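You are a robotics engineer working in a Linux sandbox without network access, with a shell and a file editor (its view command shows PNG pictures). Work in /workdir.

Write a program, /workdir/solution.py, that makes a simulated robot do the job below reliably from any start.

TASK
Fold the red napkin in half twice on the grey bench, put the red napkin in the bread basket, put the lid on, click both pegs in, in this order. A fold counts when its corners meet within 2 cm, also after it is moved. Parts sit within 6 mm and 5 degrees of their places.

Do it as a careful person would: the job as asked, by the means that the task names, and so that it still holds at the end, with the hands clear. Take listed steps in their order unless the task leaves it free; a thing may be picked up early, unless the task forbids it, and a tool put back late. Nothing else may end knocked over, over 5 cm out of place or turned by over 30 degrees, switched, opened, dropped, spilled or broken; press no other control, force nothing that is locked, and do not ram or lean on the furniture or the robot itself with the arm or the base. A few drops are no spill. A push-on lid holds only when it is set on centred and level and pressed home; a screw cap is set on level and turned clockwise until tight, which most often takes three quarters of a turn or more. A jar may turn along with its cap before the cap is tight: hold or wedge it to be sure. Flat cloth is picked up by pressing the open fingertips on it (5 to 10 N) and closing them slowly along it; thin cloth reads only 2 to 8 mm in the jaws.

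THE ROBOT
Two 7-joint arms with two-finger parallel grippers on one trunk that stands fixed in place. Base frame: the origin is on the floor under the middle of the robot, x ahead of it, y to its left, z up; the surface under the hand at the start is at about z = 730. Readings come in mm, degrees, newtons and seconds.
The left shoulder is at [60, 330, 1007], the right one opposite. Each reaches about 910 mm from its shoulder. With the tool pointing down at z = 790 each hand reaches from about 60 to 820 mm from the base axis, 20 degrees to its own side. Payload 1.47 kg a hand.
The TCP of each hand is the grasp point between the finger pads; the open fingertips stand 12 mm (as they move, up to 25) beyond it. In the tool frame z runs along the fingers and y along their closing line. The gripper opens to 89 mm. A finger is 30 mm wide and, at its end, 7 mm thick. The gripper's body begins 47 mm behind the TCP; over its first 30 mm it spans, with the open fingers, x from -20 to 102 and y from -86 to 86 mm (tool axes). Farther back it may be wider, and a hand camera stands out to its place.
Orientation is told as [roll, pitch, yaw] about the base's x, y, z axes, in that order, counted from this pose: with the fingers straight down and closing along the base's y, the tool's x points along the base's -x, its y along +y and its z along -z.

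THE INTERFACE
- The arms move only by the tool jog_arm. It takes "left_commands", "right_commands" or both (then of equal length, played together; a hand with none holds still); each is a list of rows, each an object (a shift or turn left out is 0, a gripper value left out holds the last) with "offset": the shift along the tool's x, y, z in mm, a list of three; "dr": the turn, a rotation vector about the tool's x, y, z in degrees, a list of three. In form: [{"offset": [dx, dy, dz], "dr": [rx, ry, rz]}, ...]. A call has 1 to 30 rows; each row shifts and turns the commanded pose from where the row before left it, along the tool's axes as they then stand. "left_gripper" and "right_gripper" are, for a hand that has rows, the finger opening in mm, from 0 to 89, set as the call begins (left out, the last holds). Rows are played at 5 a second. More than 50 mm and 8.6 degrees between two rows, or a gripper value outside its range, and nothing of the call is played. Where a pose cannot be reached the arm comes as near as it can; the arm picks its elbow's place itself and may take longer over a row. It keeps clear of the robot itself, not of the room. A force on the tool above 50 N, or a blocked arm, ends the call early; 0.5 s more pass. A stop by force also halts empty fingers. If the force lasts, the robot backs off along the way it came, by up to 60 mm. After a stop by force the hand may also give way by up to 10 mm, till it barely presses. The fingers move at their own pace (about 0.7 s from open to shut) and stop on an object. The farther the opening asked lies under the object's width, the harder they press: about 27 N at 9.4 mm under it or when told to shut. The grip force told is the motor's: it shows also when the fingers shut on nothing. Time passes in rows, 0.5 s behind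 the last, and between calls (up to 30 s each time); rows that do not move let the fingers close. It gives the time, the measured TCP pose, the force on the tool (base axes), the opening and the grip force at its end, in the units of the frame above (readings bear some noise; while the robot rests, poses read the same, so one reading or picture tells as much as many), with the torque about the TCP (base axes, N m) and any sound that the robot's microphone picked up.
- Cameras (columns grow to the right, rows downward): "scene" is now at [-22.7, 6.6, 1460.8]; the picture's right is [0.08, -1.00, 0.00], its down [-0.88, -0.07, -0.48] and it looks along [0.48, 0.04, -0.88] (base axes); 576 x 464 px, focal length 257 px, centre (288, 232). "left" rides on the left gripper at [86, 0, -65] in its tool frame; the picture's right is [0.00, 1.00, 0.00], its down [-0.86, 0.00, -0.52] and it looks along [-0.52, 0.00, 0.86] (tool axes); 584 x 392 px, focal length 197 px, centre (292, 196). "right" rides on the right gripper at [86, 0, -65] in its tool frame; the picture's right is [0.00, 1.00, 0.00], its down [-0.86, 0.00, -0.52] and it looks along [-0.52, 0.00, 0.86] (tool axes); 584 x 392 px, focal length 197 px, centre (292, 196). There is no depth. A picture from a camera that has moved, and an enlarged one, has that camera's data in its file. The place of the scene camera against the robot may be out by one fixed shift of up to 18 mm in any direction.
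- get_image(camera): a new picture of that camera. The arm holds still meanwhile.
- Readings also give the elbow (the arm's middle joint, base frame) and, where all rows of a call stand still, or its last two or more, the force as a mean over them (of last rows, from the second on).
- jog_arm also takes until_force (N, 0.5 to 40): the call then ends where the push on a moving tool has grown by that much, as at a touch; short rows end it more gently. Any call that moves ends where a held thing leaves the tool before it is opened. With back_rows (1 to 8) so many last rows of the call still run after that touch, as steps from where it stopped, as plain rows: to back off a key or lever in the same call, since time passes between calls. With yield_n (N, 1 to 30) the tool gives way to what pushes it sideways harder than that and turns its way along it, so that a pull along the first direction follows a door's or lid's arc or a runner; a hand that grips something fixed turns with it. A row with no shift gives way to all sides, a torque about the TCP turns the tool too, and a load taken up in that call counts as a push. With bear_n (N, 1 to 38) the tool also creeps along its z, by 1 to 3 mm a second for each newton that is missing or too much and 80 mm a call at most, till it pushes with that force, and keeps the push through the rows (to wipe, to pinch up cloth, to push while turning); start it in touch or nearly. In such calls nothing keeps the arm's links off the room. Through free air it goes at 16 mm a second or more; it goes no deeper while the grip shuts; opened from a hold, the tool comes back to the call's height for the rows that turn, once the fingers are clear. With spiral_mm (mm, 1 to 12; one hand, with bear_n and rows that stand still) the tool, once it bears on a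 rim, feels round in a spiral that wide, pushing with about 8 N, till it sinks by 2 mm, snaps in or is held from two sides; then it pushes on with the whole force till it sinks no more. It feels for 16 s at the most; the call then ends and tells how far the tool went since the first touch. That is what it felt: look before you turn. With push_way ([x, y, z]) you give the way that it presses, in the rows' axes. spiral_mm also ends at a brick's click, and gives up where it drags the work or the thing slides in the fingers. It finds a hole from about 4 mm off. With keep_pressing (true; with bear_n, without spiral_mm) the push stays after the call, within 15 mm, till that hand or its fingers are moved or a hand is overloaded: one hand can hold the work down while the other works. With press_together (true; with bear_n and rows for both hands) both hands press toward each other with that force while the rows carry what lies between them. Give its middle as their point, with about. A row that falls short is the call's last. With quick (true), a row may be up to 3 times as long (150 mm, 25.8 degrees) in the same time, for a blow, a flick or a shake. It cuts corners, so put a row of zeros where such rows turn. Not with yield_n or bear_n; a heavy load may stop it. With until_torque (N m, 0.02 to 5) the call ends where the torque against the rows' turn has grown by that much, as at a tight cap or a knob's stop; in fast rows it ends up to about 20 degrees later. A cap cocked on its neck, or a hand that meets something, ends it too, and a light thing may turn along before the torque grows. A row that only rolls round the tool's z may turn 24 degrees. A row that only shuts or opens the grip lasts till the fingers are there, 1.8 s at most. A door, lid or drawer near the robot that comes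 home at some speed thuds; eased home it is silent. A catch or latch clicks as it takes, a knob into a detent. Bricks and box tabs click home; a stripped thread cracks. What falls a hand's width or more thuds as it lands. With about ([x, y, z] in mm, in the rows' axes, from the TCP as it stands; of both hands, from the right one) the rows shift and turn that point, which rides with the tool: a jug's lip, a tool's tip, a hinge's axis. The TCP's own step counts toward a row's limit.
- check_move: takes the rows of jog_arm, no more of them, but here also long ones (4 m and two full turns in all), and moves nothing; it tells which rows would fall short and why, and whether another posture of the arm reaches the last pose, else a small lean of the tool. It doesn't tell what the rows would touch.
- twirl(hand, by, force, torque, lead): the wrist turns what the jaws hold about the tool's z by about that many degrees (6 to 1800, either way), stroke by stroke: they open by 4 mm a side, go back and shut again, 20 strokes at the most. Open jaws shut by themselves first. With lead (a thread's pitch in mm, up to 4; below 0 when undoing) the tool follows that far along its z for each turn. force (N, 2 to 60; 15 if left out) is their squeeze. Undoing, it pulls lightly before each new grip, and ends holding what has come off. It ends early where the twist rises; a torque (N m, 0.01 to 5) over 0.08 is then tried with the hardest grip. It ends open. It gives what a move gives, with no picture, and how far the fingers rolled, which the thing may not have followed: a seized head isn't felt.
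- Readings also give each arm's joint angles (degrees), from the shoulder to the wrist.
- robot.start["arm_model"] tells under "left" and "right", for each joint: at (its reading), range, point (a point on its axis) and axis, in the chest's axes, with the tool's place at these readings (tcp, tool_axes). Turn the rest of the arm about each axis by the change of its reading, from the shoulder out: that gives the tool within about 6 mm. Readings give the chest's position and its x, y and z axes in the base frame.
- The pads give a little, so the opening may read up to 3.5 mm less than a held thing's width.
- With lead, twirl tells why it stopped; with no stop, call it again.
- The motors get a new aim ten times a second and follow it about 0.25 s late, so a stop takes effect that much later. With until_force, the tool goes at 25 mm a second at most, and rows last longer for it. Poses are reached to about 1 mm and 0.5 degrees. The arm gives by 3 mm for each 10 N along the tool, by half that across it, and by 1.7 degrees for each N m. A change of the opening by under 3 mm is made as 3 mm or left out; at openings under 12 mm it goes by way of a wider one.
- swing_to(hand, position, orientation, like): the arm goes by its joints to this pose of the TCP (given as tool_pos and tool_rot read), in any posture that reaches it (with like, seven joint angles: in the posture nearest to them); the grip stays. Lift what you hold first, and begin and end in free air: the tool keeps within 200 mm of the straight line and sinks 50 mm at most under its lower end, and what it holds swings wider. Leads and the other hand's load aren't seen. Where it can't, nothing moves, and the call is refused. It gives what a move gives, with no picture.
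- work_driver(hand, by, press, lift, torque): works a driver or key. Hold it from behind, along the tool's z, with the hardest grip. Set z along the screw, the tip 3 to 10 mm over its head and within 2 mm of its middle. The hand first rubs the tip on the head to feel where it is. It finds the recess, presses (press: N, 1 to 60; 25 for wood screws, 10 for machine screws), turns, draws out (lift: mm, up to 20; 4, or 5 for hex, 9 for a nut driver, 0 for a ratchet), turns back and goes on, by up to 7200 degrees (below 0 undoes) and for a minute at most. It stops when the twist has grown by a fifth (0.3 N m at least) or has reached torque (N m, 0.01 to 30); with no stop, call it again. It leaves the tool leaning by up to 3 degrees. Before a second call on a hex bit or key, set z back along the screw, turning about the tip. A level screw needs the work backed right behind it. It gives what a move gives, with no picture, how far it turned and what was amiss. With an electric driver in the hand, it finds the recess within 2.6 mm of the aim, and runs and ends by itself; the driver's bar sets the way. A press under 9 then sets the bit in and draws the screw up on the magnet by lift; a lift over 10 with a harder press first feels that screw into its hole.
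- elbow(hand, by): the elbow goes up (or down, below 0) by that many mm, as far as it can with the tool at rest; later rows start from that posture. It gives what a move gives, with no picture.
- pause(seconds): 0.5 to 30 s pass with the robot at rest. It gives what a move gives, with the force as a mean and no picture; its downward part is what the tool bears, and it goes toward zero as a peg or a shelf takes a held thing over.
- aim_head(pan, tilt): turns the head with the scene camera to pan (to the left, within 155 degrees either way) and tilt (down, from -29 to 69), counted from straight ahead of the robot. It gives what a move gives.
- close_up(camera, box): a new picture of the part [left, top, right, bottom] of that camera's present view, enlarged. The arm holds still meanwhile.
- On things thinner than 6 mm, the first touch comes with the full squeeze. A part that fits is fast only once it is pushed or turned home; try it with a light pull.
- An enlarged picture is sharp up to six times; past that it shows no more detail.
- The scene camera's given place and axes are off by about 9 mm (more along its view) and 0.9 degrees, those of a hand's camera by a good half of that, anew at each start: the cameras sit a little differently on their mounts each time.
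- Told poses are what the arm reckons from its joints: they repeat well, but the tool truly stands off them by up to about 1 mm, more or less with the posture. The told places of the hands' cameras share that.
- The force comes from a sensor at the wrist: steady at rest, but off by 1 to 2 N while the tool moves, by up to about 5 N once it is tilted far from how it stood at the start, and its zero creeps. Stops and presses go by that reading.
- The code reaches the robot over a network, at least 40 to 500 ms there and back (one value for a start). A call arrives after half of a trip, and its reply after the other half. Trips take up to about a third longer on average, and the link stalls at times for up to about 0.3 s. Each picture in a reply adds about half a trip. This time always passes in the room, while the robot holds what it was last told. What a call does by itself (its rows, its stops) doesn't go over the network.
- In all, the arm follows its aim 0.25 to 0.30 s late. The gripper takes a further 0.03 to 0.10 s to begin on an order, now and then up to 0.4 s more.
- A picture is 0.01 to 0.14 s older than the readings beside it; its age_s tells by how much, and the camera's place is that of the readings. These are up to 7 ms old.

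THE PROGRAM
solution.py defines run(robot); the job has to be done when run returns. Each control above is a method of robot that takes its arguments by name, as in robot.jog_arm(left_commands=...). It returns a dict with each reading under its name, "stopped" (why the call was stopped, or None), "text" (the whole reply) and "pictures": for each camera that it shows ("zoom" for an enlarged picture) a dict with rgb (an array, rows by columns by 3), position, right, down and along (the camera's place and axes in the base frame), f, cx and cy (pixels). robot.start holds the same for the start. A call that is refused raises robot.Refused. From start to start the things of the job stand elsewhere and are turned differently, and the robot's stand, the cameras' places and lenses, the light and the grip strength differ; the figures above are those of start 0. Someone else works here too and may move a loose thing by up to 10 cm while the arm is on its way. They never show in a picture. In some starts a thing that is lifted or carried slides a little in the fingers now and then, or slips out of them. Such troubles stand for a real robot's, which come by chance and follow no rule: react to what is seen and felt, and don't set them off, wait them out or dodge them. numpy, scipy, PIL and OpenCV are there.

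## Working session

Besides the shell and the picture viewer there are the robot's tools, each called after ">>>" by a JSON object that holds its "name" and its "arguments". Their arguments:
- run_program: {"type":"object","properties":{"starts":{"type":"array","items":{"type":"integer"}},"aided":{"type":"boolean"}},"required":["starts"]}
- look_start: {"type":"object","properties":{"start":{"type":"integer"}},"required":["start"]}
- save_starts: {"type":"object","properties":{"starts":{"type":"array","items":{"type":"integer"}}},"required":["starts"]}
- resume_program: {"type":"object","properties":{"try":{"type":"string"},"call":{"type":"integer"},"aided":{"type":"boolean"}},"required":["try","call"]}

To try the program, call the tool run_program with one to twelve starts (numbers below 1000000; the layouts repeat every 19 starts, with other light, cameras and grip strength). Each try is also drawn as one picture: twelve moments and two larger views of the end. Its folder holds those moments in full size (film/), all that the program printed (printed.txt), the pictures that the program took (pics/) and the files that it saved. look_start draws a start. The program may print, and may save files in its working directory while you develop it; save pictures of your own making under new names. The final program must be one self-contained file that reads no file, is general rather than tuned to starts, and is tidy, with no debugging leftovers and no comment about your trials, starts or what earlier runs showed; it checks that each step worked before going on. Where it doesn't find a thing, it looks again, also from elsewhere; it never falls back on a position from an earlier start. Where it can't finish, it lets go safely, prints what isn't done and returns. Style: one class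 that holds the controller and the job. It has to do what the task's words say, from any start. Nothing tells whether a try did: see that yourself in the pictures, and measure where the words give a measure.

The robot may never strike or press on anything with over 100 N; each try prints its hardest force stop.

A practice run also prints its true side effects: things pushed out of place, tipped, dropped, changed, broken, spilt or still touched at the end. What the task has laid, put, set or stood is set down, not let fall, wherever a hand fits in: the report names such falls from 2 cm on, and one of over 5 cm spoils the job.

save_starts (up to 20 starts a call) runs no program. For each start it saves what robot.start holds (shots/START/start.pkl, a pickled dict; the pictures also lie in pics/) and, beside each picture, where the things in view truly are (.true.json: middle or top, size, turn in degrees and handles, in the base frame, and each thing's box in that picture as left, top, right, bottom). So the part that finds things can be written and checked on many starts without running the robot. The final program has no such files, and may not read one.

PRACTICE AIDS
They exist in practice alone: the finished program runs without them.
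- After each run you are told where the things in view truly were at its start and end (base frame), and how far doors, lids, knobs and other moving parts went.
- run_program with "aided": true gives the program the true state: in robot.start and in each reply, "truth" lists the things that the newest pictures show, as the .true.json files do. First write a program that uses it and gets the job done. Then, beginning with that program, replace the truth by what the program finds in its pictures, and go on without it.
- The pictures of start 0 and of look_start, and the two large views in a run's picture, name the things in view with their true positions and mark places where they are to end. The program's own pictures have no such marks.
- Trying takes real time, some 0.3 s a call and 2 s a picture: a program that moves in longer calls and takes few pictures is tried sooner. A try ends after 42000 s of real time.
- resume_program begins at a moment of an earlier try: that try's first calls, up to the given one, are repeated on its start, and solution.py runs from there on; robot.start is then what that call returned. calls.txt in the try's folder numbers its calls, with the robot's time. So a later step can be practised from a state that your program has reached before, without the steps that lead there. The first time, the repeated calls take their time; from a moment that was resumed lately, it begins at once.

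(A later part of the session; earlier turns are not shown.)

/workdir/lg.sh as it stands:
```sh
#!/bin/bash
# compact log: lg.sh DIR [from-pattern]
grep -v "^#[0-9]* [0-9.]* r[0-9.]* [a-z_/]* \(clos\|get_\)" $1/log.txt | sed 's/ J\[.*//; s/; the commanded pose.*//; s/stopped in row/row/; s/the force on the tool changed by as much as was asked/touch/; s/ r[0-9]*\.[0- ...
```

```bash
cd /workdir; ./lg.sh runs/089_start29 260 | sed 's/put_lid\///; s/click_peg\///' | awk '/RES part True min 27/{f=1} f{print} /RES PRINT Trying again/{if(f)exit}' | grep  "press_peg" | cut -c1-170 | head -16;  for s in 24 26 29 30; do echo $s; ./lg.sh runs/089_start$s 260 | grep "press_peg right=[0-9]* until_force=2" | sed 's/.* r \[//; s/\].*F/ F/; s/ o0.*>/ >/' | awk '{printf "%s ", $3}'; grep -c snap runs/089_start$s/log.txt; done; grep -h "heard" runs/089_start2[469]/log.txt runs/089_start30/log.txt | sort | uniq -c; ls runs/089_start26/pics | sed -n 25,60p | tr '\n' ' '
```

```text
#193 443.8 press_peg/hold right=1 rightG=0.0 r [ 717.3 -437.3 829.2] y156 l[20. 1.] F[-0.5, 0.1, -0.1] o0.0/23
#194 445.4 press_peg/travel right=4 r [ 723. -436.1 814.2] y155 l[23. -0.] F[-0.8, 0.0, 0.0] o0.0/23
#195 446.8 press_peg right=8 until_force=2 r [ 723.1 -436.5 810.8] y155 l[23. -0.] F[-0.9, -0.4, 0.6] o0.0/22 > row 3 (right hand): touch
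#196 448.0 press_peg right=2 r [ 721.7 -435.6 810.7] y155 l[23. -0.] F[-0.4, -0.6, 2.8] o0.0/22
#197 449.4 press_peg right=3 r [ 722.9 -435.9 819.5] y155 l[23. -0.] F[-0.7, 0.0, -0.4] o0.0/23
#198 451.4 press_peg right=9 until_force=2 r [ 723.5 -435.8 807.2] y155 l[23. -0.] F[-1.0, -0.2, 1.1] o0.0/22 > row 6 (right hand): touch
#199 452.6 press_peg right=2 r [ 721.8 -435.7 806.6] y155 l[23. -0.] F[-0.5, 0.0, 2.7] o0.0/23
#200 454.1 press_peg right=3 r [ 722.8 -436.2 815.8] y155 l[23. -0.] F[-0.6, 0.1, 0.2] o0.0/22
#201 455.9 press_peg right=8 until_force=2 r [ 723.2 -435.7 807.6] y155 l[23. -0.] F[-0.6, 0.0, 0.8] o0.0/23 > row 5 (right hand): touch
#202 457.0 press_peg right=2 r [ 722.1 -435.3 807. ] y155 l[23. -0.] F[-0.2, 0.0, 2.8] o0.0/23
#203 458.4 press_peg right=3 r [ 722.9 -435.7 816.5] y155 l[23. -0.] F[-0.6, -0.4, -0.5] o0.0/23
#204 460.1 press_peg right=9 until_force=2 r [ 723.6 -435. 808.5] y155 l[23. -0.] F[-0.8, -0.4, 0.6] o0.0/22 > row 5 (right hand): touch
#205 461.3 press_peg right=2 r [ 721.6 -435.2 807.8] y155 l[23. -0.] F[-0.7, 0.1, 2.9] o0.0/22
#206 462.7 press_peg right=3 r [ 723. -435.6 818.1] y155 l[23. -0.] F[-0.5, -0.2, 0.1] o0.0/23 > heard: snap
#207 464.8 press_peg right=9 until_force=2 r [ 723.5 -435.8 804.6] y155 l[23. -0.] F[-0.5, -0.2, 0.5] o0.0/23 > row 7 (right hand): touch
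#208 466.0 press_peg right=2 r [ 721.5 -435.9 803.9] y155 l[23. 0.] F[-1.3, 0.0, 2.8] o0.0/22
24
801.7 797.1 803.8 803. 801.4 799.9 798.3 2
26
803.1 802. 797.1 802. 801.5 797.2 2
29
801.2 797.7 810.8 807.2 807.6 808.5 804.6 804.1 803.7 803.4 803.3 803.3 803.2 803.3 803.5 803.3 803.6 803.6 803.3 803.3 803.4 803.5 803.3 803.3 803.4 803.4 803.4 803.5 803.4 803.4 803.4 803.2 803.4 803.5 803.3 803.4 803.2 803.2 803. 803.1 803.3 803.3 803.1 802.8 803.1 802.6 803. 803. 802.7 802.7 803. 802.7 803.2 802.9 803. 803.3 803. 802.9 803.2 802.8 802.8 803. 802.8 803. 802.9 803. 2
30
802.5 798.7 796.5 803.3 798.1 2
      8       > heard: snap
023_zoom.json 023_zoom.png 039_zoom.json 039_zoom.png 049_zoom.json 049_zoom.png 066_zoom.json 066_zoom.png 076_zoom.json 076_zoom.png 086_scene.json 086_scene.png 096_zoom.json 096_zoom.png 097_zoom.json 097_zoom.png 110_scene.json 110_scene.png 119_zoom.json 119_zoom.png 120_zoom.json 120_zoom.png 124_zoom.json 124_zoom.png 137_zoom.json 137_zoom.png 139_zoom.json 139_zoom.png 141_zoom.json 141_zoom.png 142_zoom.json 142_zoom.png 144_zoom.json 144_zoom.png 146_left.json 146_left.png 
```

```bash
cd /workdir; ls; wc -l src/*.py dev/*.py; cat build.sh; cat src/a_geometry.py src/a_hand.py
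```

```text
build.sh
dev
lay.py
lg.sh
mont.py
pics
res.sh
runs
shots
show.sh
sl.sh
solution.py
src
src_v1
src_v2
start0
view
   219 src/a_geometry.py
    79 src/a_hand.py
   135 src/b_things.py
   174 src/c_cloth.py
   328 src/d_control.py
   262 src/e_rigid.py
   317 src/f_cloth.py
   116 src/g_job.py
   137 dev/base.py
    62 dev/cal.py
     9 dev/cal2.py
    14 dev/corn.py
    19 dev/cv.py
    15 dev/dat.py
    92 dev/debug.py
    18 dev/e1.py
     9 dev/e10.py
    24 dev/e11.py
     7 dev/e12.py
    10 dev/e13.py
    15 dev/e14.py
    18 dev/e15.py
    17 dev/e16.py
    14 dev/e17.py
    16 dev/e18.py
    18 dev/e19.py
    29 dev/e2.py
    18 dev/e20.py
    42 dev/e3.py
    22 dev/e4.py
    26 dev/e5.py
    14 dev/e6.py
    57 dev/e7.py
    15 dev/e8.py
    16 dev/e9.py
     5 dev/ed.py
     7 dev/joints.py
    15 dev/k1.py
    33 dev/k2.py
    10 dev/k3.py
     4 dev/k4.py
    25 dev/k5.py
    48 dev/kb.py
    19 dev/layers.py
     5 dev/lib.py
    16 dev/looks.py
    32 dev/m1.py
    38 dev/mock.py
     4 dev/off.py
    11 dev/pre.py
    57 dev/r1.py
    42 dev/r2.py
    31 dev/r3.py
    10 dev/r4.py
     9 dev/r5.py
    10 dev/rect.py
    31 dev/s1.py
    10 dev/seq.py
     8 dev/sheet.py
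    16 dev/sill.py
    11 dev/t1.py
    18 dev/t10.py
    11 dev/t11.py
     8 dev/t12.py
    19 dev/t13.py
    10 dev/t14.py
    35 dev/t2.py
    21 dev/t3.py
    25 dev/t4.py
    11 dev/t5.py
    14 dev/t6.py
     4 dev/t7.py
    13 dev/t8.py
    14 dev/t9.py
    10 dev/tags.py
     7 dev/tipsheet.py
     8 dev/zoomc.py
  3118 total
#!/bin/sh
cd /workdir; cat src/*.py dev/debug.py "$@" > solution.py; python3 -c "import ast;ast.parse(open('solution.py').read())"
"""Fold the napkin twice, lay it in the bread basket, put the lid on and click both pegs in."""
from types import SimpleNamespace

import cv2
import numpy as np
from scipy import ndimage, spatial
from scipy.optimize import least_squares
from scipy.spatial.transform import Rotation

# The robot (mm). Hand poses are those of the tip of the closed fingers.
HANDS = ('left', 'right')
SIDE = {'left': 1, 'right': -1}
SHOULDER = {'left': np.array([60., 330, 1007]), 'right': np.array([60., -330, 1007])}
TIP = 25.
ARM_REACH, ARM_SPAN, WRIST_BACK, WRIST_ASIDE = 634., 405., 272., 76.
TOOL_DOWN = np.diag([-1., 1, -1])
CAMERA_PLACE = np.array([86.4, 0, -89.7])
CAMERA_AXES = np.array([[0, -.8562, -.5166], [1, 0, 0], [0, -.5166, .8562]])
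CAMERA_TILT = 31.1
PAD_HALF, PAD_SHORT = 15., 13.
BEND = .45
FREE_ROWS = 0.15
UP = np.array([0., 0, 1])

# The bench and the things on it (mm).
BENCH_Z, BENCH_DEPTH, BENCH_HALF = 730., 600., 640.
SILL_OUT, SILL_LOW = 32., 905.
HOLE_OUT, BASKET_HOLE, LID_HOLE, BASKET_INNER = 145., 4.5, 6.7, 110.
BLOCK_TOP, TAB_TOP, KNOB_MIDDLE, RACK_TOP = 34., 5., 44., 25.
PEG_RADIUS, PEG_LENGTH, PEG_TOP = 10.5, 46., 66.5
KNOB_GRIP, PIN_GRIP, HEAD_GRIP = 34., 19., 14.
NAPKIN, CHECK, STRIPE = 340., 34., 6.
FIRST_FOLD, RIDGE = 60., 47.


# ---------------------------------------------------------------- geometry

def vec(*parts):
    return np.array(parts, float)


def norm(v):
    return float(np.linalg.norm(v))


def unit(v):
    return np.asarray(v, float) / max(norm(v), 1e-9)


def at(p, height=0.):
    """The point that lies so high over the bench at p."""
    return vec(p[0], p[1], BENCH_Z + height)


def heading(degrees):
    return vec(np.cos(np.radians(degrees)), np.sin(np.radians(degrees)), 0)


def bearing(v):
    return float(np.degrees(np.arctan2(v[1], v[0])))


def across(v):
    return vec(-v[1], v[0], 0)


def wrap(degrees, period=360.):
    return (degrees + period / 2) % period - period / 2


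def spin(degrees):
    """The matrix of a rotation vector given in degrees."""
    return Rotation.from_rotvec(np.radians(degrees)).as_matrix()


def tool_axes(yaw, lean=(0, 0, 0)):
    """Tool axes for a yaw and a lean; the lean is the way, in degrees, that the fingers point."""
    return spin(-across(lean)) @ spin(UP * yaw) @ TOOL_DOWN


def yaw_and_lean(axes):
    z = axes[:, 2]
    lean = unit(vec(z[0], z[1], 0)) * np.degrees(np.arccos(np.clip(-z[2], -1, 1)))
    return bearing(-(spin(across(lean)) @ axes)[:, 0]), lean


def tip_rise(opening):
    """How far the fingertips draw back as the jaws open."""
    return 55 * (1 - np.sqrt(1 - (max(opening / 2 - 8.5, 0) / 55) ** 2))


# ---------------------------------------------------------------- pictures

def make_view(picture, mount=None):
    """A picture with its camera, corrected by the mount error (shift and turn, camera axes)."""
    axes = np.column_stack([picture[k] for k in ('right', 'down', 'along')]).astype(float)
    place = np.array(picture['position'], float)
    if mount is not None:
        place, axes = place + axes @ mount[:3], axes @ spin(mount[3:])
    return SimpleNamespace(rgb=np.asarray(picture['rgb']), place=place, axes=axes, f=picture['f'],
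                           centre=vec(picture['cx'], picture['cy']))


def project(view, points):
    d = (np.asarray(points, float) - view.place) @ view.axes
    return view.centre + view.f * d[..., :2] / np.maximum(d[..., 2:], 1e-6)


def lift_to(view, point, height):
    """Where the sight line through a point meets the level so high over the bench."""
    ray = np.asarray(point, float) - view.place
    return view.place + ray * (BENCH_Z + height - view.place[2]) / ray[..., 2:]


def meeting_point(views, points):
    """Where the sight lines of some views, each through its point, come nearest to each other."""
    rays = [unit(point - view.place) for view, point in zip(views, points)]
    planes = [np.eye(3) - np.outer(ray, ray) for ray in rays]
    return np.linalg.solve(sum(planes), sum(plane @ view.place for plane, view in zip(planes, views)))


def make_grid(centre, half, step):
    """A map of the bench: rows run along x, columns along y."""
    half = np.broadcast_to(half, 2)
    x, y = (centre[k] + np.arange(-half[k], half[k] + step / 2, step) for k in (0, 1))
    return SimpleNamespace(origin=vec(x[0], y[0]), step=step, shape=(len(x), len(y)),
                           xy=np.stack(np.meshgrid(x, y, indexing='ij'), -1))


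def cells(grid, points):
    """Row and column of points on a map."""
    return (np.asarray(points, float)[..., :2] - grid.origin) / grid.step


def sample(grid, image, points, order=1):
    return ndimage.map_coordinates(image, np.moveaxis(cells(grid, points), -1, 0), order=order, mode='nearest')


def top_view(view, grid, height=0.):
    """The picture laid on a level, and the part of that map that it shows clear of the fingers."""
    z = np.broadcast_to(BENCH_Z + np.asarray(height, float), grid.shape)
    uv = project(view, np.dstack([grid.xy, z]))
    rows, columns = view.rgb.shape[:2]
    seen = ((uv[..., 0] > 1) & (uv[..., 0] < columns - 1) & (uv[..., 1] > 1)
            & (uv[..., 1] < min(rows - 1, view.centre[1] + FREE_ROWS * view.f)))
    uv = np.clip(uv - .5, -9, 9999).astype(np.float32)
    return cv2.remap(view.rgb, uv[..., 0], uv[..., 1], cv2.INTER_LINEAR).astype(np.float32), seen


def disc(radius):
    size = 2 * max(int(round(radius)), 1) + 1
    return cv2.getStructuringElement(cv2.MORPH_ELLIPSE, (size, size))


def morph(mask, operation, radius):
    return cv2.morphologyEx(mask.astype(np.uint8), operation, disc(radius)) > 0


def blobs(mask):
    """The connected parts of a mask, largest first."""
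    labels, count = ndimage.label(mask)
    sizes = np.bincount(labels.ravel())[1:]
    return [labels == k + 1 for k in np.argsort(-sizes)[:min(count, 25)]]


def pad_edges(opening):
    """The far edge and the end of each finger pad, with a point on the pad (camera axes)."""
    edges = []
    for y in (-opening / 2, opening / 2):
        middle = (0, y, -PAD_SHORT - 20)
        edges.append([(-PAD_HALF, y, -PAD_SHORT - 5), (-PAD_HALF, y, -PAD_SHORT - 36), middle])
        edges.append([(4 - PAD_HALF, y, -PAD_SHORT), (PAD_HALF - 4, y, -PAD_SHORT), middle])
    return (np.array(edges) - CAMERA_PLACE) @ CAMERA_AXES


def trace_edge(grey, start, end, inside):
    """Points of the straight outline of a dark pad that runs near the line from start to end."""
    normal = across(unit(end - start))[:2]
    normal *= -np.sign(normal @ (inside - start))
    along, offsets = np.linspace(0, 1, 41), np.arange(-60, 60.1, .5)
    points = start + along[:, None, None] * (end - start) + offsets[None, :, None] * normal
    profile = ndimage.map_coordinates(grey, [points[..., 1] - .5, points[..., 0] - .5], order=1, mode='nearest')
    slope = np.gradient(profile, axis=1)
    plain = np.roll(ndimage.maximum_filter1d(abs(slope), 24, axis=1), 22, axis=1) < 1.5
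    votes = np.clip(slope / (profile + 12), 0, .03) * plain
    best, track = -1, None
    for slant in range(-20, 21):
        shifts = np.round((along - .5) * slant).astype(int)
        score = ndimage.gaussian_filter(np.mean([np.roll(v, -s) for v, s in zip(votes, shifts)], 0), 1.)[16:-16]
        if score.max() > best:
            best, track = score.max(), 16 + score.argmax() + shifts
    found = []
    for row, guess in enumerate(track):
        k = guess - 4 + slope[row, guess - 4:guess + 5].argmax()
        before, peak, after = slope[row, k - 1:k + 2]
        if peak > max(.5, before, after):
            found.append(points[row, k] + normal * .25 * (before - after) / (before - 2 * peak + after))
    return np.reshape(found, (-1, 2))


def fit_mount(view, opening):
    """The error of a hand camera's mount from the open fingers in its picture, and the fit's miss in pixels."""
    def pixels(points, mount):
        d = (points - mount[:3]) @ spin(mount[3:])
        return view.centre + view.f * d[..., :2] / d[..., 2:]

    def misses(mount):
        lines = pixels(edges, mount)
        parts = [(found - a) @ across(unit(b - a))[:2] for (a, b, _), found in zip(lines, traced)]
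        return np.concatenate(parts + [mount[:3] * .07, mount[3:] * .7])

    edges = pad_edges(opening)
    grey = ndimage.gaussian_filter(view.rgb.mean(2), 1.)
    mount = np.zeros(6)
    for _ in range(3):
        traced = [trace_edge(grey, *line) for line in pixels(edges, mount)]
        traced = [found if len(found) >= 20 else found[:0] for found in traced]
        mount = least_squares(misses, mount, loss='soft_l1', f_scale=.3).x
    return mount, float(np.percentile(abs(misses(mount)[:-6]), 70)) if all(map(len, traced)) else np.inf


# ---------------------------------------------------------------- the hand's shape and reach

def make_pose(tip, yaw, lean=(0, 0, 0)):
    return SimpleNamespace(tip=vec(*tip), yaw=float(yaw), lean=vec(*lean), axes=tool_axes(yaw, lean))


def shifted(pose, shift):
    return make_pose(pose.tip + shift, pose.yaw, pose.lean)


def between(a, b, share):
    return make_pose(a.tip + share * (b.tip - a.tip), a.yaw + share * (b.yaw - a.yaw), a.lean + share * (b.lean - a.lean))


def outward(hand, point):
    return unit(at(point) - at(SHOULDER[hand]))


def hand_for(point):
    return 'left' if point[1] > -70 else 'right'


def wrist_yaw(hand, point, yaw):
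    """The same yaw, counted the way that the wrist can roll to it, and its distance from mid range."""
    middle = bearing(outward(hand, point)) + 180
    return middle + wrap(yaw - middle), abs(wrap(yaw - middle))


def overreach(hand, pose):
    """How far beyond the arm's reach a pose lies (below 0: within)."""
    z, arm = pose.axes[:, 2], pose.tip - SHOULDER[hand]
    return norm(arm - WRIST_BACK * z - WRIST_ASIDE * unit(arm - z * (arm @ z))) - ARM_REACH


def cramp(hand, pose):
    """By how much a pose lies too near to the shoulder (below 0: not)."""
    return -overreach(hand, pose) - ARM_SPAN


def lean_apart(gap):
    """By how many degrees two hands lean away from each other when their tips are so near."""
    return float(np.clip(.25 * (185 - gap), 0, 20))


def fingertips(pose, opening):
    """The corners of both fingertips."""
    corners = [(x, side * y, -tip_rise(opening)) for x in (-PAD_HALF, PAD_HALF) for side in (-1, 1)
               for y in (opening / 2, opening / 2 + 7)]
    return pose.tip + np.array(corners) @ pose.axes.T


def skimming(pose, opening, gap):
    """The pose raised till its lowest fingertip is so far over the level of its tip."""
    return shifted(pose, UP * (gap + pose.tip[2] - fingertips(pose, opening)[:, 2].min()))


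def hull(pose, opening):
    """Points on the outside of a hand; the first eight are the fingertips."""
    links = [(x, side * (52 + .39 * opening) * share, z) for x in (-12, 12) for side in (-1, 1)
             for z, share in ((-45, .66), (-70, 1))]
    palm = [(x, y, z) for x in (-24, 34) for y in (-50, 50) for z in range(-72, -180, -25)]
    camera = [(x, y, z) for x, z in ((85, -88), (111, -110), (98, -126)) for y in (-16, 16)]
    box = [(-56, y, z) for y in (-19, 19) for z in (-105, -126, -147)]
    wrist = [(*((56 if z == -190 else 40) * heading(a)[:2]), z) for a in range(0, 360, 45) for z in range(-190, -330, -22)]
    return np.vstack([fingertips(pose, opening), pose.tip + np.array(links + palm + camera + box + wrist) @ pose.axes.T])


def box_distance(points, centre, yaw, half, rounding=0.):
    """The distance of points from a box that lies on the bench (below 0: inside)."""
    d = (np.asarray(points, float)[..., :2] - centre[:2]) @ np.column_stack([heading(yaw), heading(yaw + 90)])[:2]
    q = abs(d) - vec(*half) + rounding
    return np.linalg.norm(np.maximum(q, 0), axis=-1) + np.minimum(q.max(-1), 0) - rounding


def weave_distance(points, thing):
    return np.minimum(box_distance(points, thing.centre, thing.yaw, (thing.half, thing.half), 35),
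                      box_distance(points, thing.centre, thing.yaw, (HOLE_OUT + 14, 17)))
```

```bash
cd /workdir; cat src/b_things.py src/c_cloth.py
```

```text
# ---------------------------------------------------------------- finding the rigid things

def colours(image, seen):
    """Masks of the job's materials on a map, judged against the grey of the bench."""
    smooth = cv2.GaussianBlur(image, (0, 0), .8)
    pixels = smooth[seen] if seen.any() else smooth.reshape(-1, 3)
    grey = pixels[(np.ptp(pixels, axis=1) < .25 * pixels.max(1)) & (pixels.max(1) > 35)]
    tint = np.median(grey / grey.mean(1, keepdims=True), 0) if len(grey) > 200 else np.ones(3)
    r, g, b = np.moveaxis(smooth / tint, -1, 0)
    strength, hue = (r - b) / (r + g + b + 15), (g - b) / np.maximum(r - b, 1)
    return SimpleNamespace(
        strength=strength, hue=hue, red=r, redness=(r - g) / (r + g + 10),
        napkin=seen & (strength > .09) & (hue < .16),
        peg=seen & (strength > .2) & (hue > .17) & (hue < .33),
        wood=seen & (strength > .09) & (hue > .29) & (hue < .49),
        straw=seen & (strength > .055) & (hue >= .49))


def find_wall(views):
    """The x at which the bench ends at the brighter wall."""
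    grid = make_grid((880, 0), (240, 560), 2.)
    rises = []
    for view in views:
        image, seen = top_view(view, grid)
        light = np.log(image.mean(2) + 10)
        light[~seen] = np.nan
        rise = light[3:] - light[:-3]
        rises.append(np.where(np.isfinite(rise).sum(1) > 60, np.nanmedian(np.c_[rise, np.zeros(len(rise))], 1), 0))
    rise = np.mean(rises, 0)
    if rise.max() < .08:
        return None
    first = int(np.argmax(rise > min(.6 * rise.max(), .15)))
    return float(grid.origin[0] + grid.step * (first + rise[first:first + 4].argmax() + 1.5))


def find_weave(view, grid):
    """Middle and turn (by quarters) of the big woven squares that a picture shows."""
    image, seen = top_view(view, grid, 35.)
    straw = ndimage.gaussian_filter(colours(image, seen).straw.astype(float), 5 / grid.step) > .3
    found = []
    for blob in blobs(morph(ndimage.binary_fill_holes(straw), cv2.MORPH_OPEN, 30 / grid.step)):
        if blob.sum() * grid.step ** 2 > 170 ** 2:
            middle, sides, turn = cv2.minAreaRect(grid.xy[blob].astype(np.float32))
            found.append(SimpleNamespace(centre=at(middle), yaw=turn, whole=min(sides) > 225))
    return found


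def find_holes(view, near, height, radius, reach):
    """Round holes in wood within reach of a point, at a known height, as (score, point), best first."""
    grid = make_grid(near, reach, .7)
    image, seen = top_view(view, grid, height)
    look = colours(image, seen)
    wood = morph(look.wood, cv2.MORPH_OPEN, 2).astype(np.float32)
    span = np.arange(-int((radius + 6) / grid.step), int((radius + 6) / grid.step) + 1) * grid.step
    distance = np.hypot(*np.meshgrid(span, span))

    def ring(values, inner, outer):
        weight = np.clip(np.minimum(distance - inner, outer - distance) / grid.step + .5, 0, 1)
        return cv2.filter2D(values.astype(np.float32), -1, (weight / weight.sum()).astype(np.float32))

    red = np.log(look.red + 8)
    step = ring(red, radius, radius + 1.8) - ring(red, radius - 1.8, radius)
    score = ndimage.gaussian_filter(step, .7) * (ring(wood, radius + 1.5, radius + 5) > .55)
    peaks = np.argwhere((score == ndimage.maximum_filter(score, 21)) & (score > .1))
    found = []
    for i, j in peaks:
        patch = np.maximum(score[max(i - 2, 0):i + 3, max(j - 2, 0):j + 3] - .75 * score[i, j], 0)
        middle = vec(max(i - 2, 0), max(j - 2, 0)) + ndimage.center_of_mass(patch)
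        found.append((float(score[i, j]), at(grid.origin + middle * grid.step, height)))
    return sorted(found, key=lambda hole: -hole[0])


def find_hole_pair(view, near, height, radius):
    """Middle and turn of the two peg holes of the lid or the basket."""
    holes = find_holes(view, near, height, radius, HOLE_OUT + 60)[:8]
    pairs = [(min(s, t), p, q) for k, (s, p) in enumerate(holes) for t, q in holes[:k]
             if abs(norm(p - q) - 2 * HOLE_OUT) < 4.5 and norm((p + q)[:2] / 2 - near[:2]) < 70]
    if not pairs:
        return None
    _, p, q = max(pairs, key=lambda pair: pair[0])
    return SimpleNamespace(centre=at((p + q) / 2), yaw=bearing(p - q), holes=[p, q])


def find_knob(view, near, reach):
    """The middle of the lid's knob, if it shows within reach of a point."""
    grid = make_grid(near, reach + 110, 1.5)
    look = colours(*top_view(view, grid, KNOB_MIDDLE))
    weave = ndimage.gaussian_filter(look.straw.astype(float), 5 / grid.step) > .3
    inner = ndimage.distance_transform_edt(ndimage.binary_fill_holes(weave)) * grid.step > 60
    knobs = blobs(morph(look.wood & inner & (np.linalg.norm(grid.xy - near[:2], axis=-1) < reach), cv2.MORPH_OPEN, 7 / grid.step))
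    return at(grid.xy[knobs[0]].mean(0), KNOB_MIDDLE) if knobs else None


def find_racks(view, grid, weaves):
    """Middle and turn of whatever, beside the lid and the basket, looks like the pale wooden peg rack."""
    look = colours(*top_view(view, grid, RACK_TOP))
    straw = ndimage.binary_fill_holes(look.straw & (look.strength > .08))
    for weave in weaves:
        straw &= weave_distance(grid.xy, weave) > 3
    racks = []
    for blob in blobs(morph(straw, cv2.MORPH_OPEN, 8 / grid.step)):
        middle, (length, width), turn = cv2.minAreaRect(grid.xy[blob].astype(np.float32))
        if 75 < max(length, width) < 125 and 20 < min(length, width) < 55:
            racks.append(SimpleNamespace(centre=at(middle), yaw=turn + 90 * (width > length)))
    return racks


def find_napkin(view, grid):
    """Points of the napkin, wherever it lies."""
    red = morph(colours(*top_view(view, grid, 10.)).napkin, cv2.MORPH_CLOSE, 6 / grid.step)
    parts = blobs(morph(red, cv2.MORPH_OPEN, 5 / grid.step))
    return grid.xy[parts[0]][::5] if parts else np.zeros((0, 2))


def find_pegs(view, grid):
    """The lying pegs on a map: middle, way from head to pin, and whether all of the peg shows."""
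    look = colours(*top_view(view, grid, PEG_RADIUS))
    rim = (look.strength > .13) & (look.hue > .15) & (look.hue < .36)
    pegs = []
    for head in blobs(morph(look.peg, cv2.MORPH_OPEN, 4 / grid.step)):
        if not 130 < head.sum() * grid.step ** 2 < 1300:
            continue
        middle = grid.xy[head].mean(0)
        labels, _ = ndimage.label(head | (rim & (np.linalg.norm(grid.xy - middle, axis=-1) < 40)))
        points = grid.xy[labels == labels[head][0]]
        way = np.linalg.eigh(np.cov(points.T))[1][:, 1]
        along = (points - points.mean(0)) @ way
        way, along = (way, along) if np.mean(along ** 3) > 0 else (-way, -along)
        low, high = np.percentile(along, [.5, 99.8])
        whole = abs(high - low - PEG_LENGTH) < 7
        centre = points.mean(0) + way * (low + high) / 2 if whole else middle
        pegs.append(SimpleNamespace(centre=at(centre, PEG_RADIUS), way=vec(*way, 0), whole=whole))
    return pegs


# ---------------------------------------------------------------- reading the napkin

def map_napkin(view, grid, height=2.):
    """The napkin as a picture shows it, or None: mask, outline (anticlockwise), and redness (1: a red check)."""
    image, seen = top_view(view, grid, height)
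    look = colours(image, seen)
    peg = morph(morph(look.peg, cv2.MORPH_OPEN, 6 / grid.step), cv2.MORPH_DILATE, 3 / grid.step)
    red = morph(morph(look.napkin & ~peg, cv2.MORPH_CLOSE, 6 / grid.step), cv2.MORPH_OPEN, 3 / grid.step)
    parts = blobs(red)
    if not parts or parts[0].sum() * grid.step ** 2 < 60 ** 2:
        return None
    redness = look.redness / np.percentile(look.redness[parts[0]], 80)
    mask = parts[0] | (morph(parts[0], cv2.MORPH_DILATE, 6 / grid.step) & (redness > .17) & ~peg)
    mask = ndimage.binary_fill_holes(morph(mask, cv2.MORPH_CLOSE, 5 / grid.step))
    border = max(cv2.findContours(mask.astype(np.uint8), cv2.RETR_EXTERNAL, cv2.CHAIN_APPROX_NONE)[0], key=len)
    line = ndimage.gaussian_filter1d(grid.origin + border[:, 0, ::-1] * grid.step, 2, axis=0, mode='wrap')
    line = line if cv2.contourArea(line.astype(np.float32), True) > 0 else line[::-1]
    way = np.r_[0, np.cumsum(np.linalg.norm(np.diff(line, axis=0), axis=1))]
    outline = np.column_stack([np.interp(np.arange(0, way[-1]), way, line[:, k]) for k in (0, 1)])
    return SimpleNamespace(grid=grid, mask=mask, redness=redness, outline=outline, area=mask.sum() * grid.step ** 2,
                           image=image, centre=at(grid.xy[mask].mean(0)), whole=seen[morph(mask, cv2.MORPH_DILATE, 3)].all()
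                           and not (mask[[0, -1]].any() or mask[:, [0, -1]].any()))


def bends(outline, span):
    """By how many degrees an outline turns at each point, judged over span to either side (above 0: outward)."""
    before, after = outline - np.roll(outline, span, 0), np.roll(outline, -span, 0) - outline
    return wrap(np.degrees(np.arctan2(after[:, 1], after[:, 0]) - np.arctan2(before[:, 1], before[:, 0])))


def match_check(napkin, origin, way, side, offsets, turns, pattern):
    """Where a piece of the check pattern fits best near origin, its u along way and its v to that side.

    Gives the fit (1 at best), the origin and the way.
    """
    uv, wanted = pattern
    ways = np.array([heading(bearing(way) + turn)[:2] for turn in turns])
    frames = np.stack([ways, side * ways[:, ::-1] * (-1, 1)], 1)
    shifts = np.array([(u, v) for u in offsets[0] for v in offsets[1]])
    values = sample(napkin.grid, napkin.redness, origin[:2] + (shifts[:, None] + uv) @ frames[:, None])
    values -= values.mean(-1, keepdims=True)
    fit = values @ unit(wanted - wanted.mean()) / (np.linalg.norm(values, axis=-1) + 1e-6)
    turn, shift = np.unravel_index(fit.argmax(), fit.shape)
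    return float(fit.max()), at(origin[:2] + shifts[shift] @ frames[turn]), vec(*ways[turn], 0)


def check_pattern(u_range, v_range, corner):
    """Points around the first red check at the napkin's edge or corner, with their redness."""
    u, v = np.meshgrid(np.arange(*u_range, 1.), np.arange(*v_range, 1.), indexing='ij')
    redness = np.where((u % CHECK >= CHECK - STRIPE) | (v % CHECK >= CHECK - STRIPE), .3, 1.)
    redness[(v < 0) | (corner & (u < 0))] = .12
    redness = ndimage.gaussian_filter(redness, 1.5, mode='nearest')
    return np.column_stack([u[::2, ::2].ravel(), v[::2, ::2].ravel()]) + .5, redness[::2, ::2].ravel()


def cream_sign(napkin, origin, way, inward):
    """Above 0 if a cream stripe runs along the edge outside the red check at origin."""
    line = origin + np.arange(5, 25, 2.)[:, None] * way
    band, bench, stripe = (vec(*(np.median(sample(napkin.grid, napkin.image[..., channel], line + depth * inward))
                                 for channel in range(3))) for depth in (-4, -12, 31))
    return float((band - bench) @ (stripe - bench) / max(norm(stripe - bench) ** 2, 1) - .42)


def find_corners(napkin):
    """The napkin's own corners that lie flat on the bare bench, best first.

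    Each has its tip, the ways of its two edges and whether these are cream.
    """
    outline, pattern = napkin.outline, check_pattern((-5, 46), (-5, 46), True)
    bend = bends(outline, 24)
    corners = []
    for k in np.flatnonzero((bend == ndimage.maximum_filter1d(bend, 41, mode='wrap')) & (bend > 55) & (bend < 125)):
        tip = outline[k]
        middle = unit(outline[(k + 24) % len(outline)] - tip) + unit(outline[k - 24] - tip)
        fit, origin, way = match_check(napkin, tip, heading(bearing(middle) - 45), 1, [np.arange(-6, 8, 1.5)] * 2,
                                       range(-15, 16, 3), pattern)
        ways = [way, across(way)]
        creaminess = [cream_sign(napkin, origin, ways[j], ways[1 - j]) for j in (0, 1)]
        cream = [sign > 0 for sign in creaminess]
        tip = origin - STRIPE * (cream[0] * ways[1] + cream[1] * ways[0])
        corners.append(SimpleNamespace(fit=fit, tip=tip, origin=origin, ways=ways, cream=cream, creaminess=creaminess))
    return sorted(corners, key=lambda corner: -corner.fit)


def follow_edge(napkin, corner, j):
    """The checks along one edge of a corner, as far as that edge lies open.

    Each has a point on the edge, the ways along and inward, and how flat the napkin lies there (1 at best).
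    """
    side, rim, inner = 1 - 2 * j, check_pattern((-14, 42), (-10, 22), False), check_pattern((-10, 38), (6, 66), False)
    origin, way, checks = corner.origin, corner.ways[j], []
    for _ in range(9):
        fit, origin, way = match_check(napkin, origin + CHECK * way, way, side, (np.arange(-9, 3.1, 1.5), np.arange(-9, 9.1, 1.5)),
                                       range(-30, 31, 5), rim)
        inward = side * across(way)
        if fit < .6 or sample(napkin.grid, napkin.mask.astype(float), [origin + 14 * way - 12 * inward])[0] > .5:
            break
        flat = match_check(napkin, origin, way, side, [np.arange(-3, 3.1, 1.5)] * 2, range(-12, 13, 3), inner)[0]
        checks.append(SimpleNamespace(point=origin + 14 * way - STRIPE * corner.cream[j] * inward, way=way, inward=inward, flat=flat))
    return checks


def make_hold(place, way, inward=None, corner=False):
    """A place to lift by, the way from it along the held edge to the other hand, and, on a true edge, the way inward."""
    return SimpleNamespace(place=at(place), way=unit(at(way) - at((0, 0))), inward=inward, corner=corner)


def find_holds(napkin):
    """Pairs of places to lift the napkin by, each with its merit.

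    Best are the corners of a whole edge, then a corner and a far point of its edge, then any two ends of the heap.
    """
    def by_corner(corner, j):
        return make_hold(corner.tip, corner.ways[j], corner.ways[1 - j], True)

    corners = [corner for corner in find_corners(napkin) if corner.fit > .76]
    pairs = []
    for corner in corners:
        corner.edges = [follow_edge(napkin, corner, j) for j in (0, 1)]
        for j, checks in enumerate(corner.edges):
            for count, check in enumerate(checks, 1):
                merit = 12 + 7 * count - 2 * sum(other.flat < .45 for other in checks[:count]) + 110 * (min(check.flat, .65) - .5)
                far = make_hold(check.point, -check.way, check.inward)
                pairs.append((merit + 40 * (corner.fit - .8), [by_corner(corner, j), far]))
    for k, a in enumerate(corners):
        for b in corners[:k]:
            ends = [[(norm(one.edges[j][-1].point - other.tip) if len(one.edges[j]) > 7 else 99,
                      -one.ways[j] @ (other.tip - one.tip), j) for j in (0, 1)] for one, other in ((a, b), (b, a))]
            joined, length = min(min(ends[0])[0], min(ends[1])[0]) < 45, norm(a.tip - b.tip)
            if length < NAPKIN + 12 and (joined or (sum(a.cream) + sum(b.cream)) % 2):
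                i, j = (min(end, key=lambda edge: (edge[0] > 45, edge[1]))[2] for end in ends)
                whole = joined and max(len(a.edges[i]), len(b.edges[j])) == 9 and length > NAPKIN - 20
                pairs.append((20 + 15 * joined + 60 * whole + 20 * (a.fit + b.fit), [by_corner(a, i), by_corner(b, j)]))
    outline = napkin.outline
    bend = bends(outline, 30)
    ends = [outline[k] + 24 * across(unit(outline[(k + 30) % len(outline)] - outline[k - 30]))[:2]
            for k in np.flatnonzero((bend == ndimage.maximum_filter1d(bend, 51, mode='wrap')) & (bend > 15))]
    for k, a in enumerate(ends):
        pairs += [(min(norm(a - b), 300) / 12, [make_hold(a, b - a), make_hold(b, a - b)]) for b in ends[:k]]
    return [(merit, holds) for merit, holds in pairs if norm(holds[0].place - holds[1].place) > 105 + 20 * sum(hold.corner for hold in holds)]


def bounding_box(napkin, about):
    """The smallest rectangle around the napkin: its middle, the way of the side nearest to about, and the sizes along and across."""
    middle, sizes, turn = cv2.minAreaRect(napkin.outline.astype(np.float32))
    way = heading(about + wrap(turn - about, 90))
    return at(middle), way, sizes if abs(way @ heading(turn)) > .5 else sizes[::-1]


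def find_middle_line(napkin):
    """If the napkin lies spread out: the middles of its left and right edges, as holds."""
    centre, ahead, _ = bounding_box(napkin, 0)
    left = across(ahead)
    corners = {(np.sign((corner.tip - centre) @ ahead), np.sign((corner.tip - centre) @ left)): corner
               for corner in find_corners(napkin)[::-1] if corner.fit > .74}
    if len(corners) < 4 or napkin.area < .965 * NAPKIN ** 2 or any(
            abs(norm(a.tip - b.tip) - NAPKIN / 2 * norm(vec(*p) - q)) > 13 for p, a in corners.items() for q, b in corners.items()):
        return None
    along = {key: int(abs(corner.ways[1] @ ahead) > .7) for key, corner in corners.items()}
    cream_end = np.sign(sum(key[0] * corner.creaminess[1 - along[key]] for key, corner in corners.items()))
    pattern, middles = check_pattern((-48, 42), (-6, 46), False), {hand: [] for hand in HANDS}
    for key, corner in corners.items():
        j, checks = along[key], follow_edge(napkin, corner, along[key])
        if len(checks) >= 5:
            _, origin, way = match_check(napkin, checks[4].point - 14 * checks[4].way, checks[4].way, 1 - 2 * j,
                                         (np.arange(-3, 3.1, .5), np.arange(-2, 9.)), range(-4, 5), pattern)
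            middle = origin - STRIPE * ((key[0] == cream_end) * way + corner.cream[j] * (1 - 2 * j) * across(way))
            middles[HANDS[int(key[1] < 0)]].append(middle)
    if any(not found or norm(found[0] - found[-1]) > 7 for found in middles.values()):
        return None
    middles = {hand: np.mean(found, 0) for hand, found in middles.items()}
    return {hand: make_hold(middles[hand], SIDE[hand] * (middles['right'] - middles['left'])) for hand in HANDS}
```

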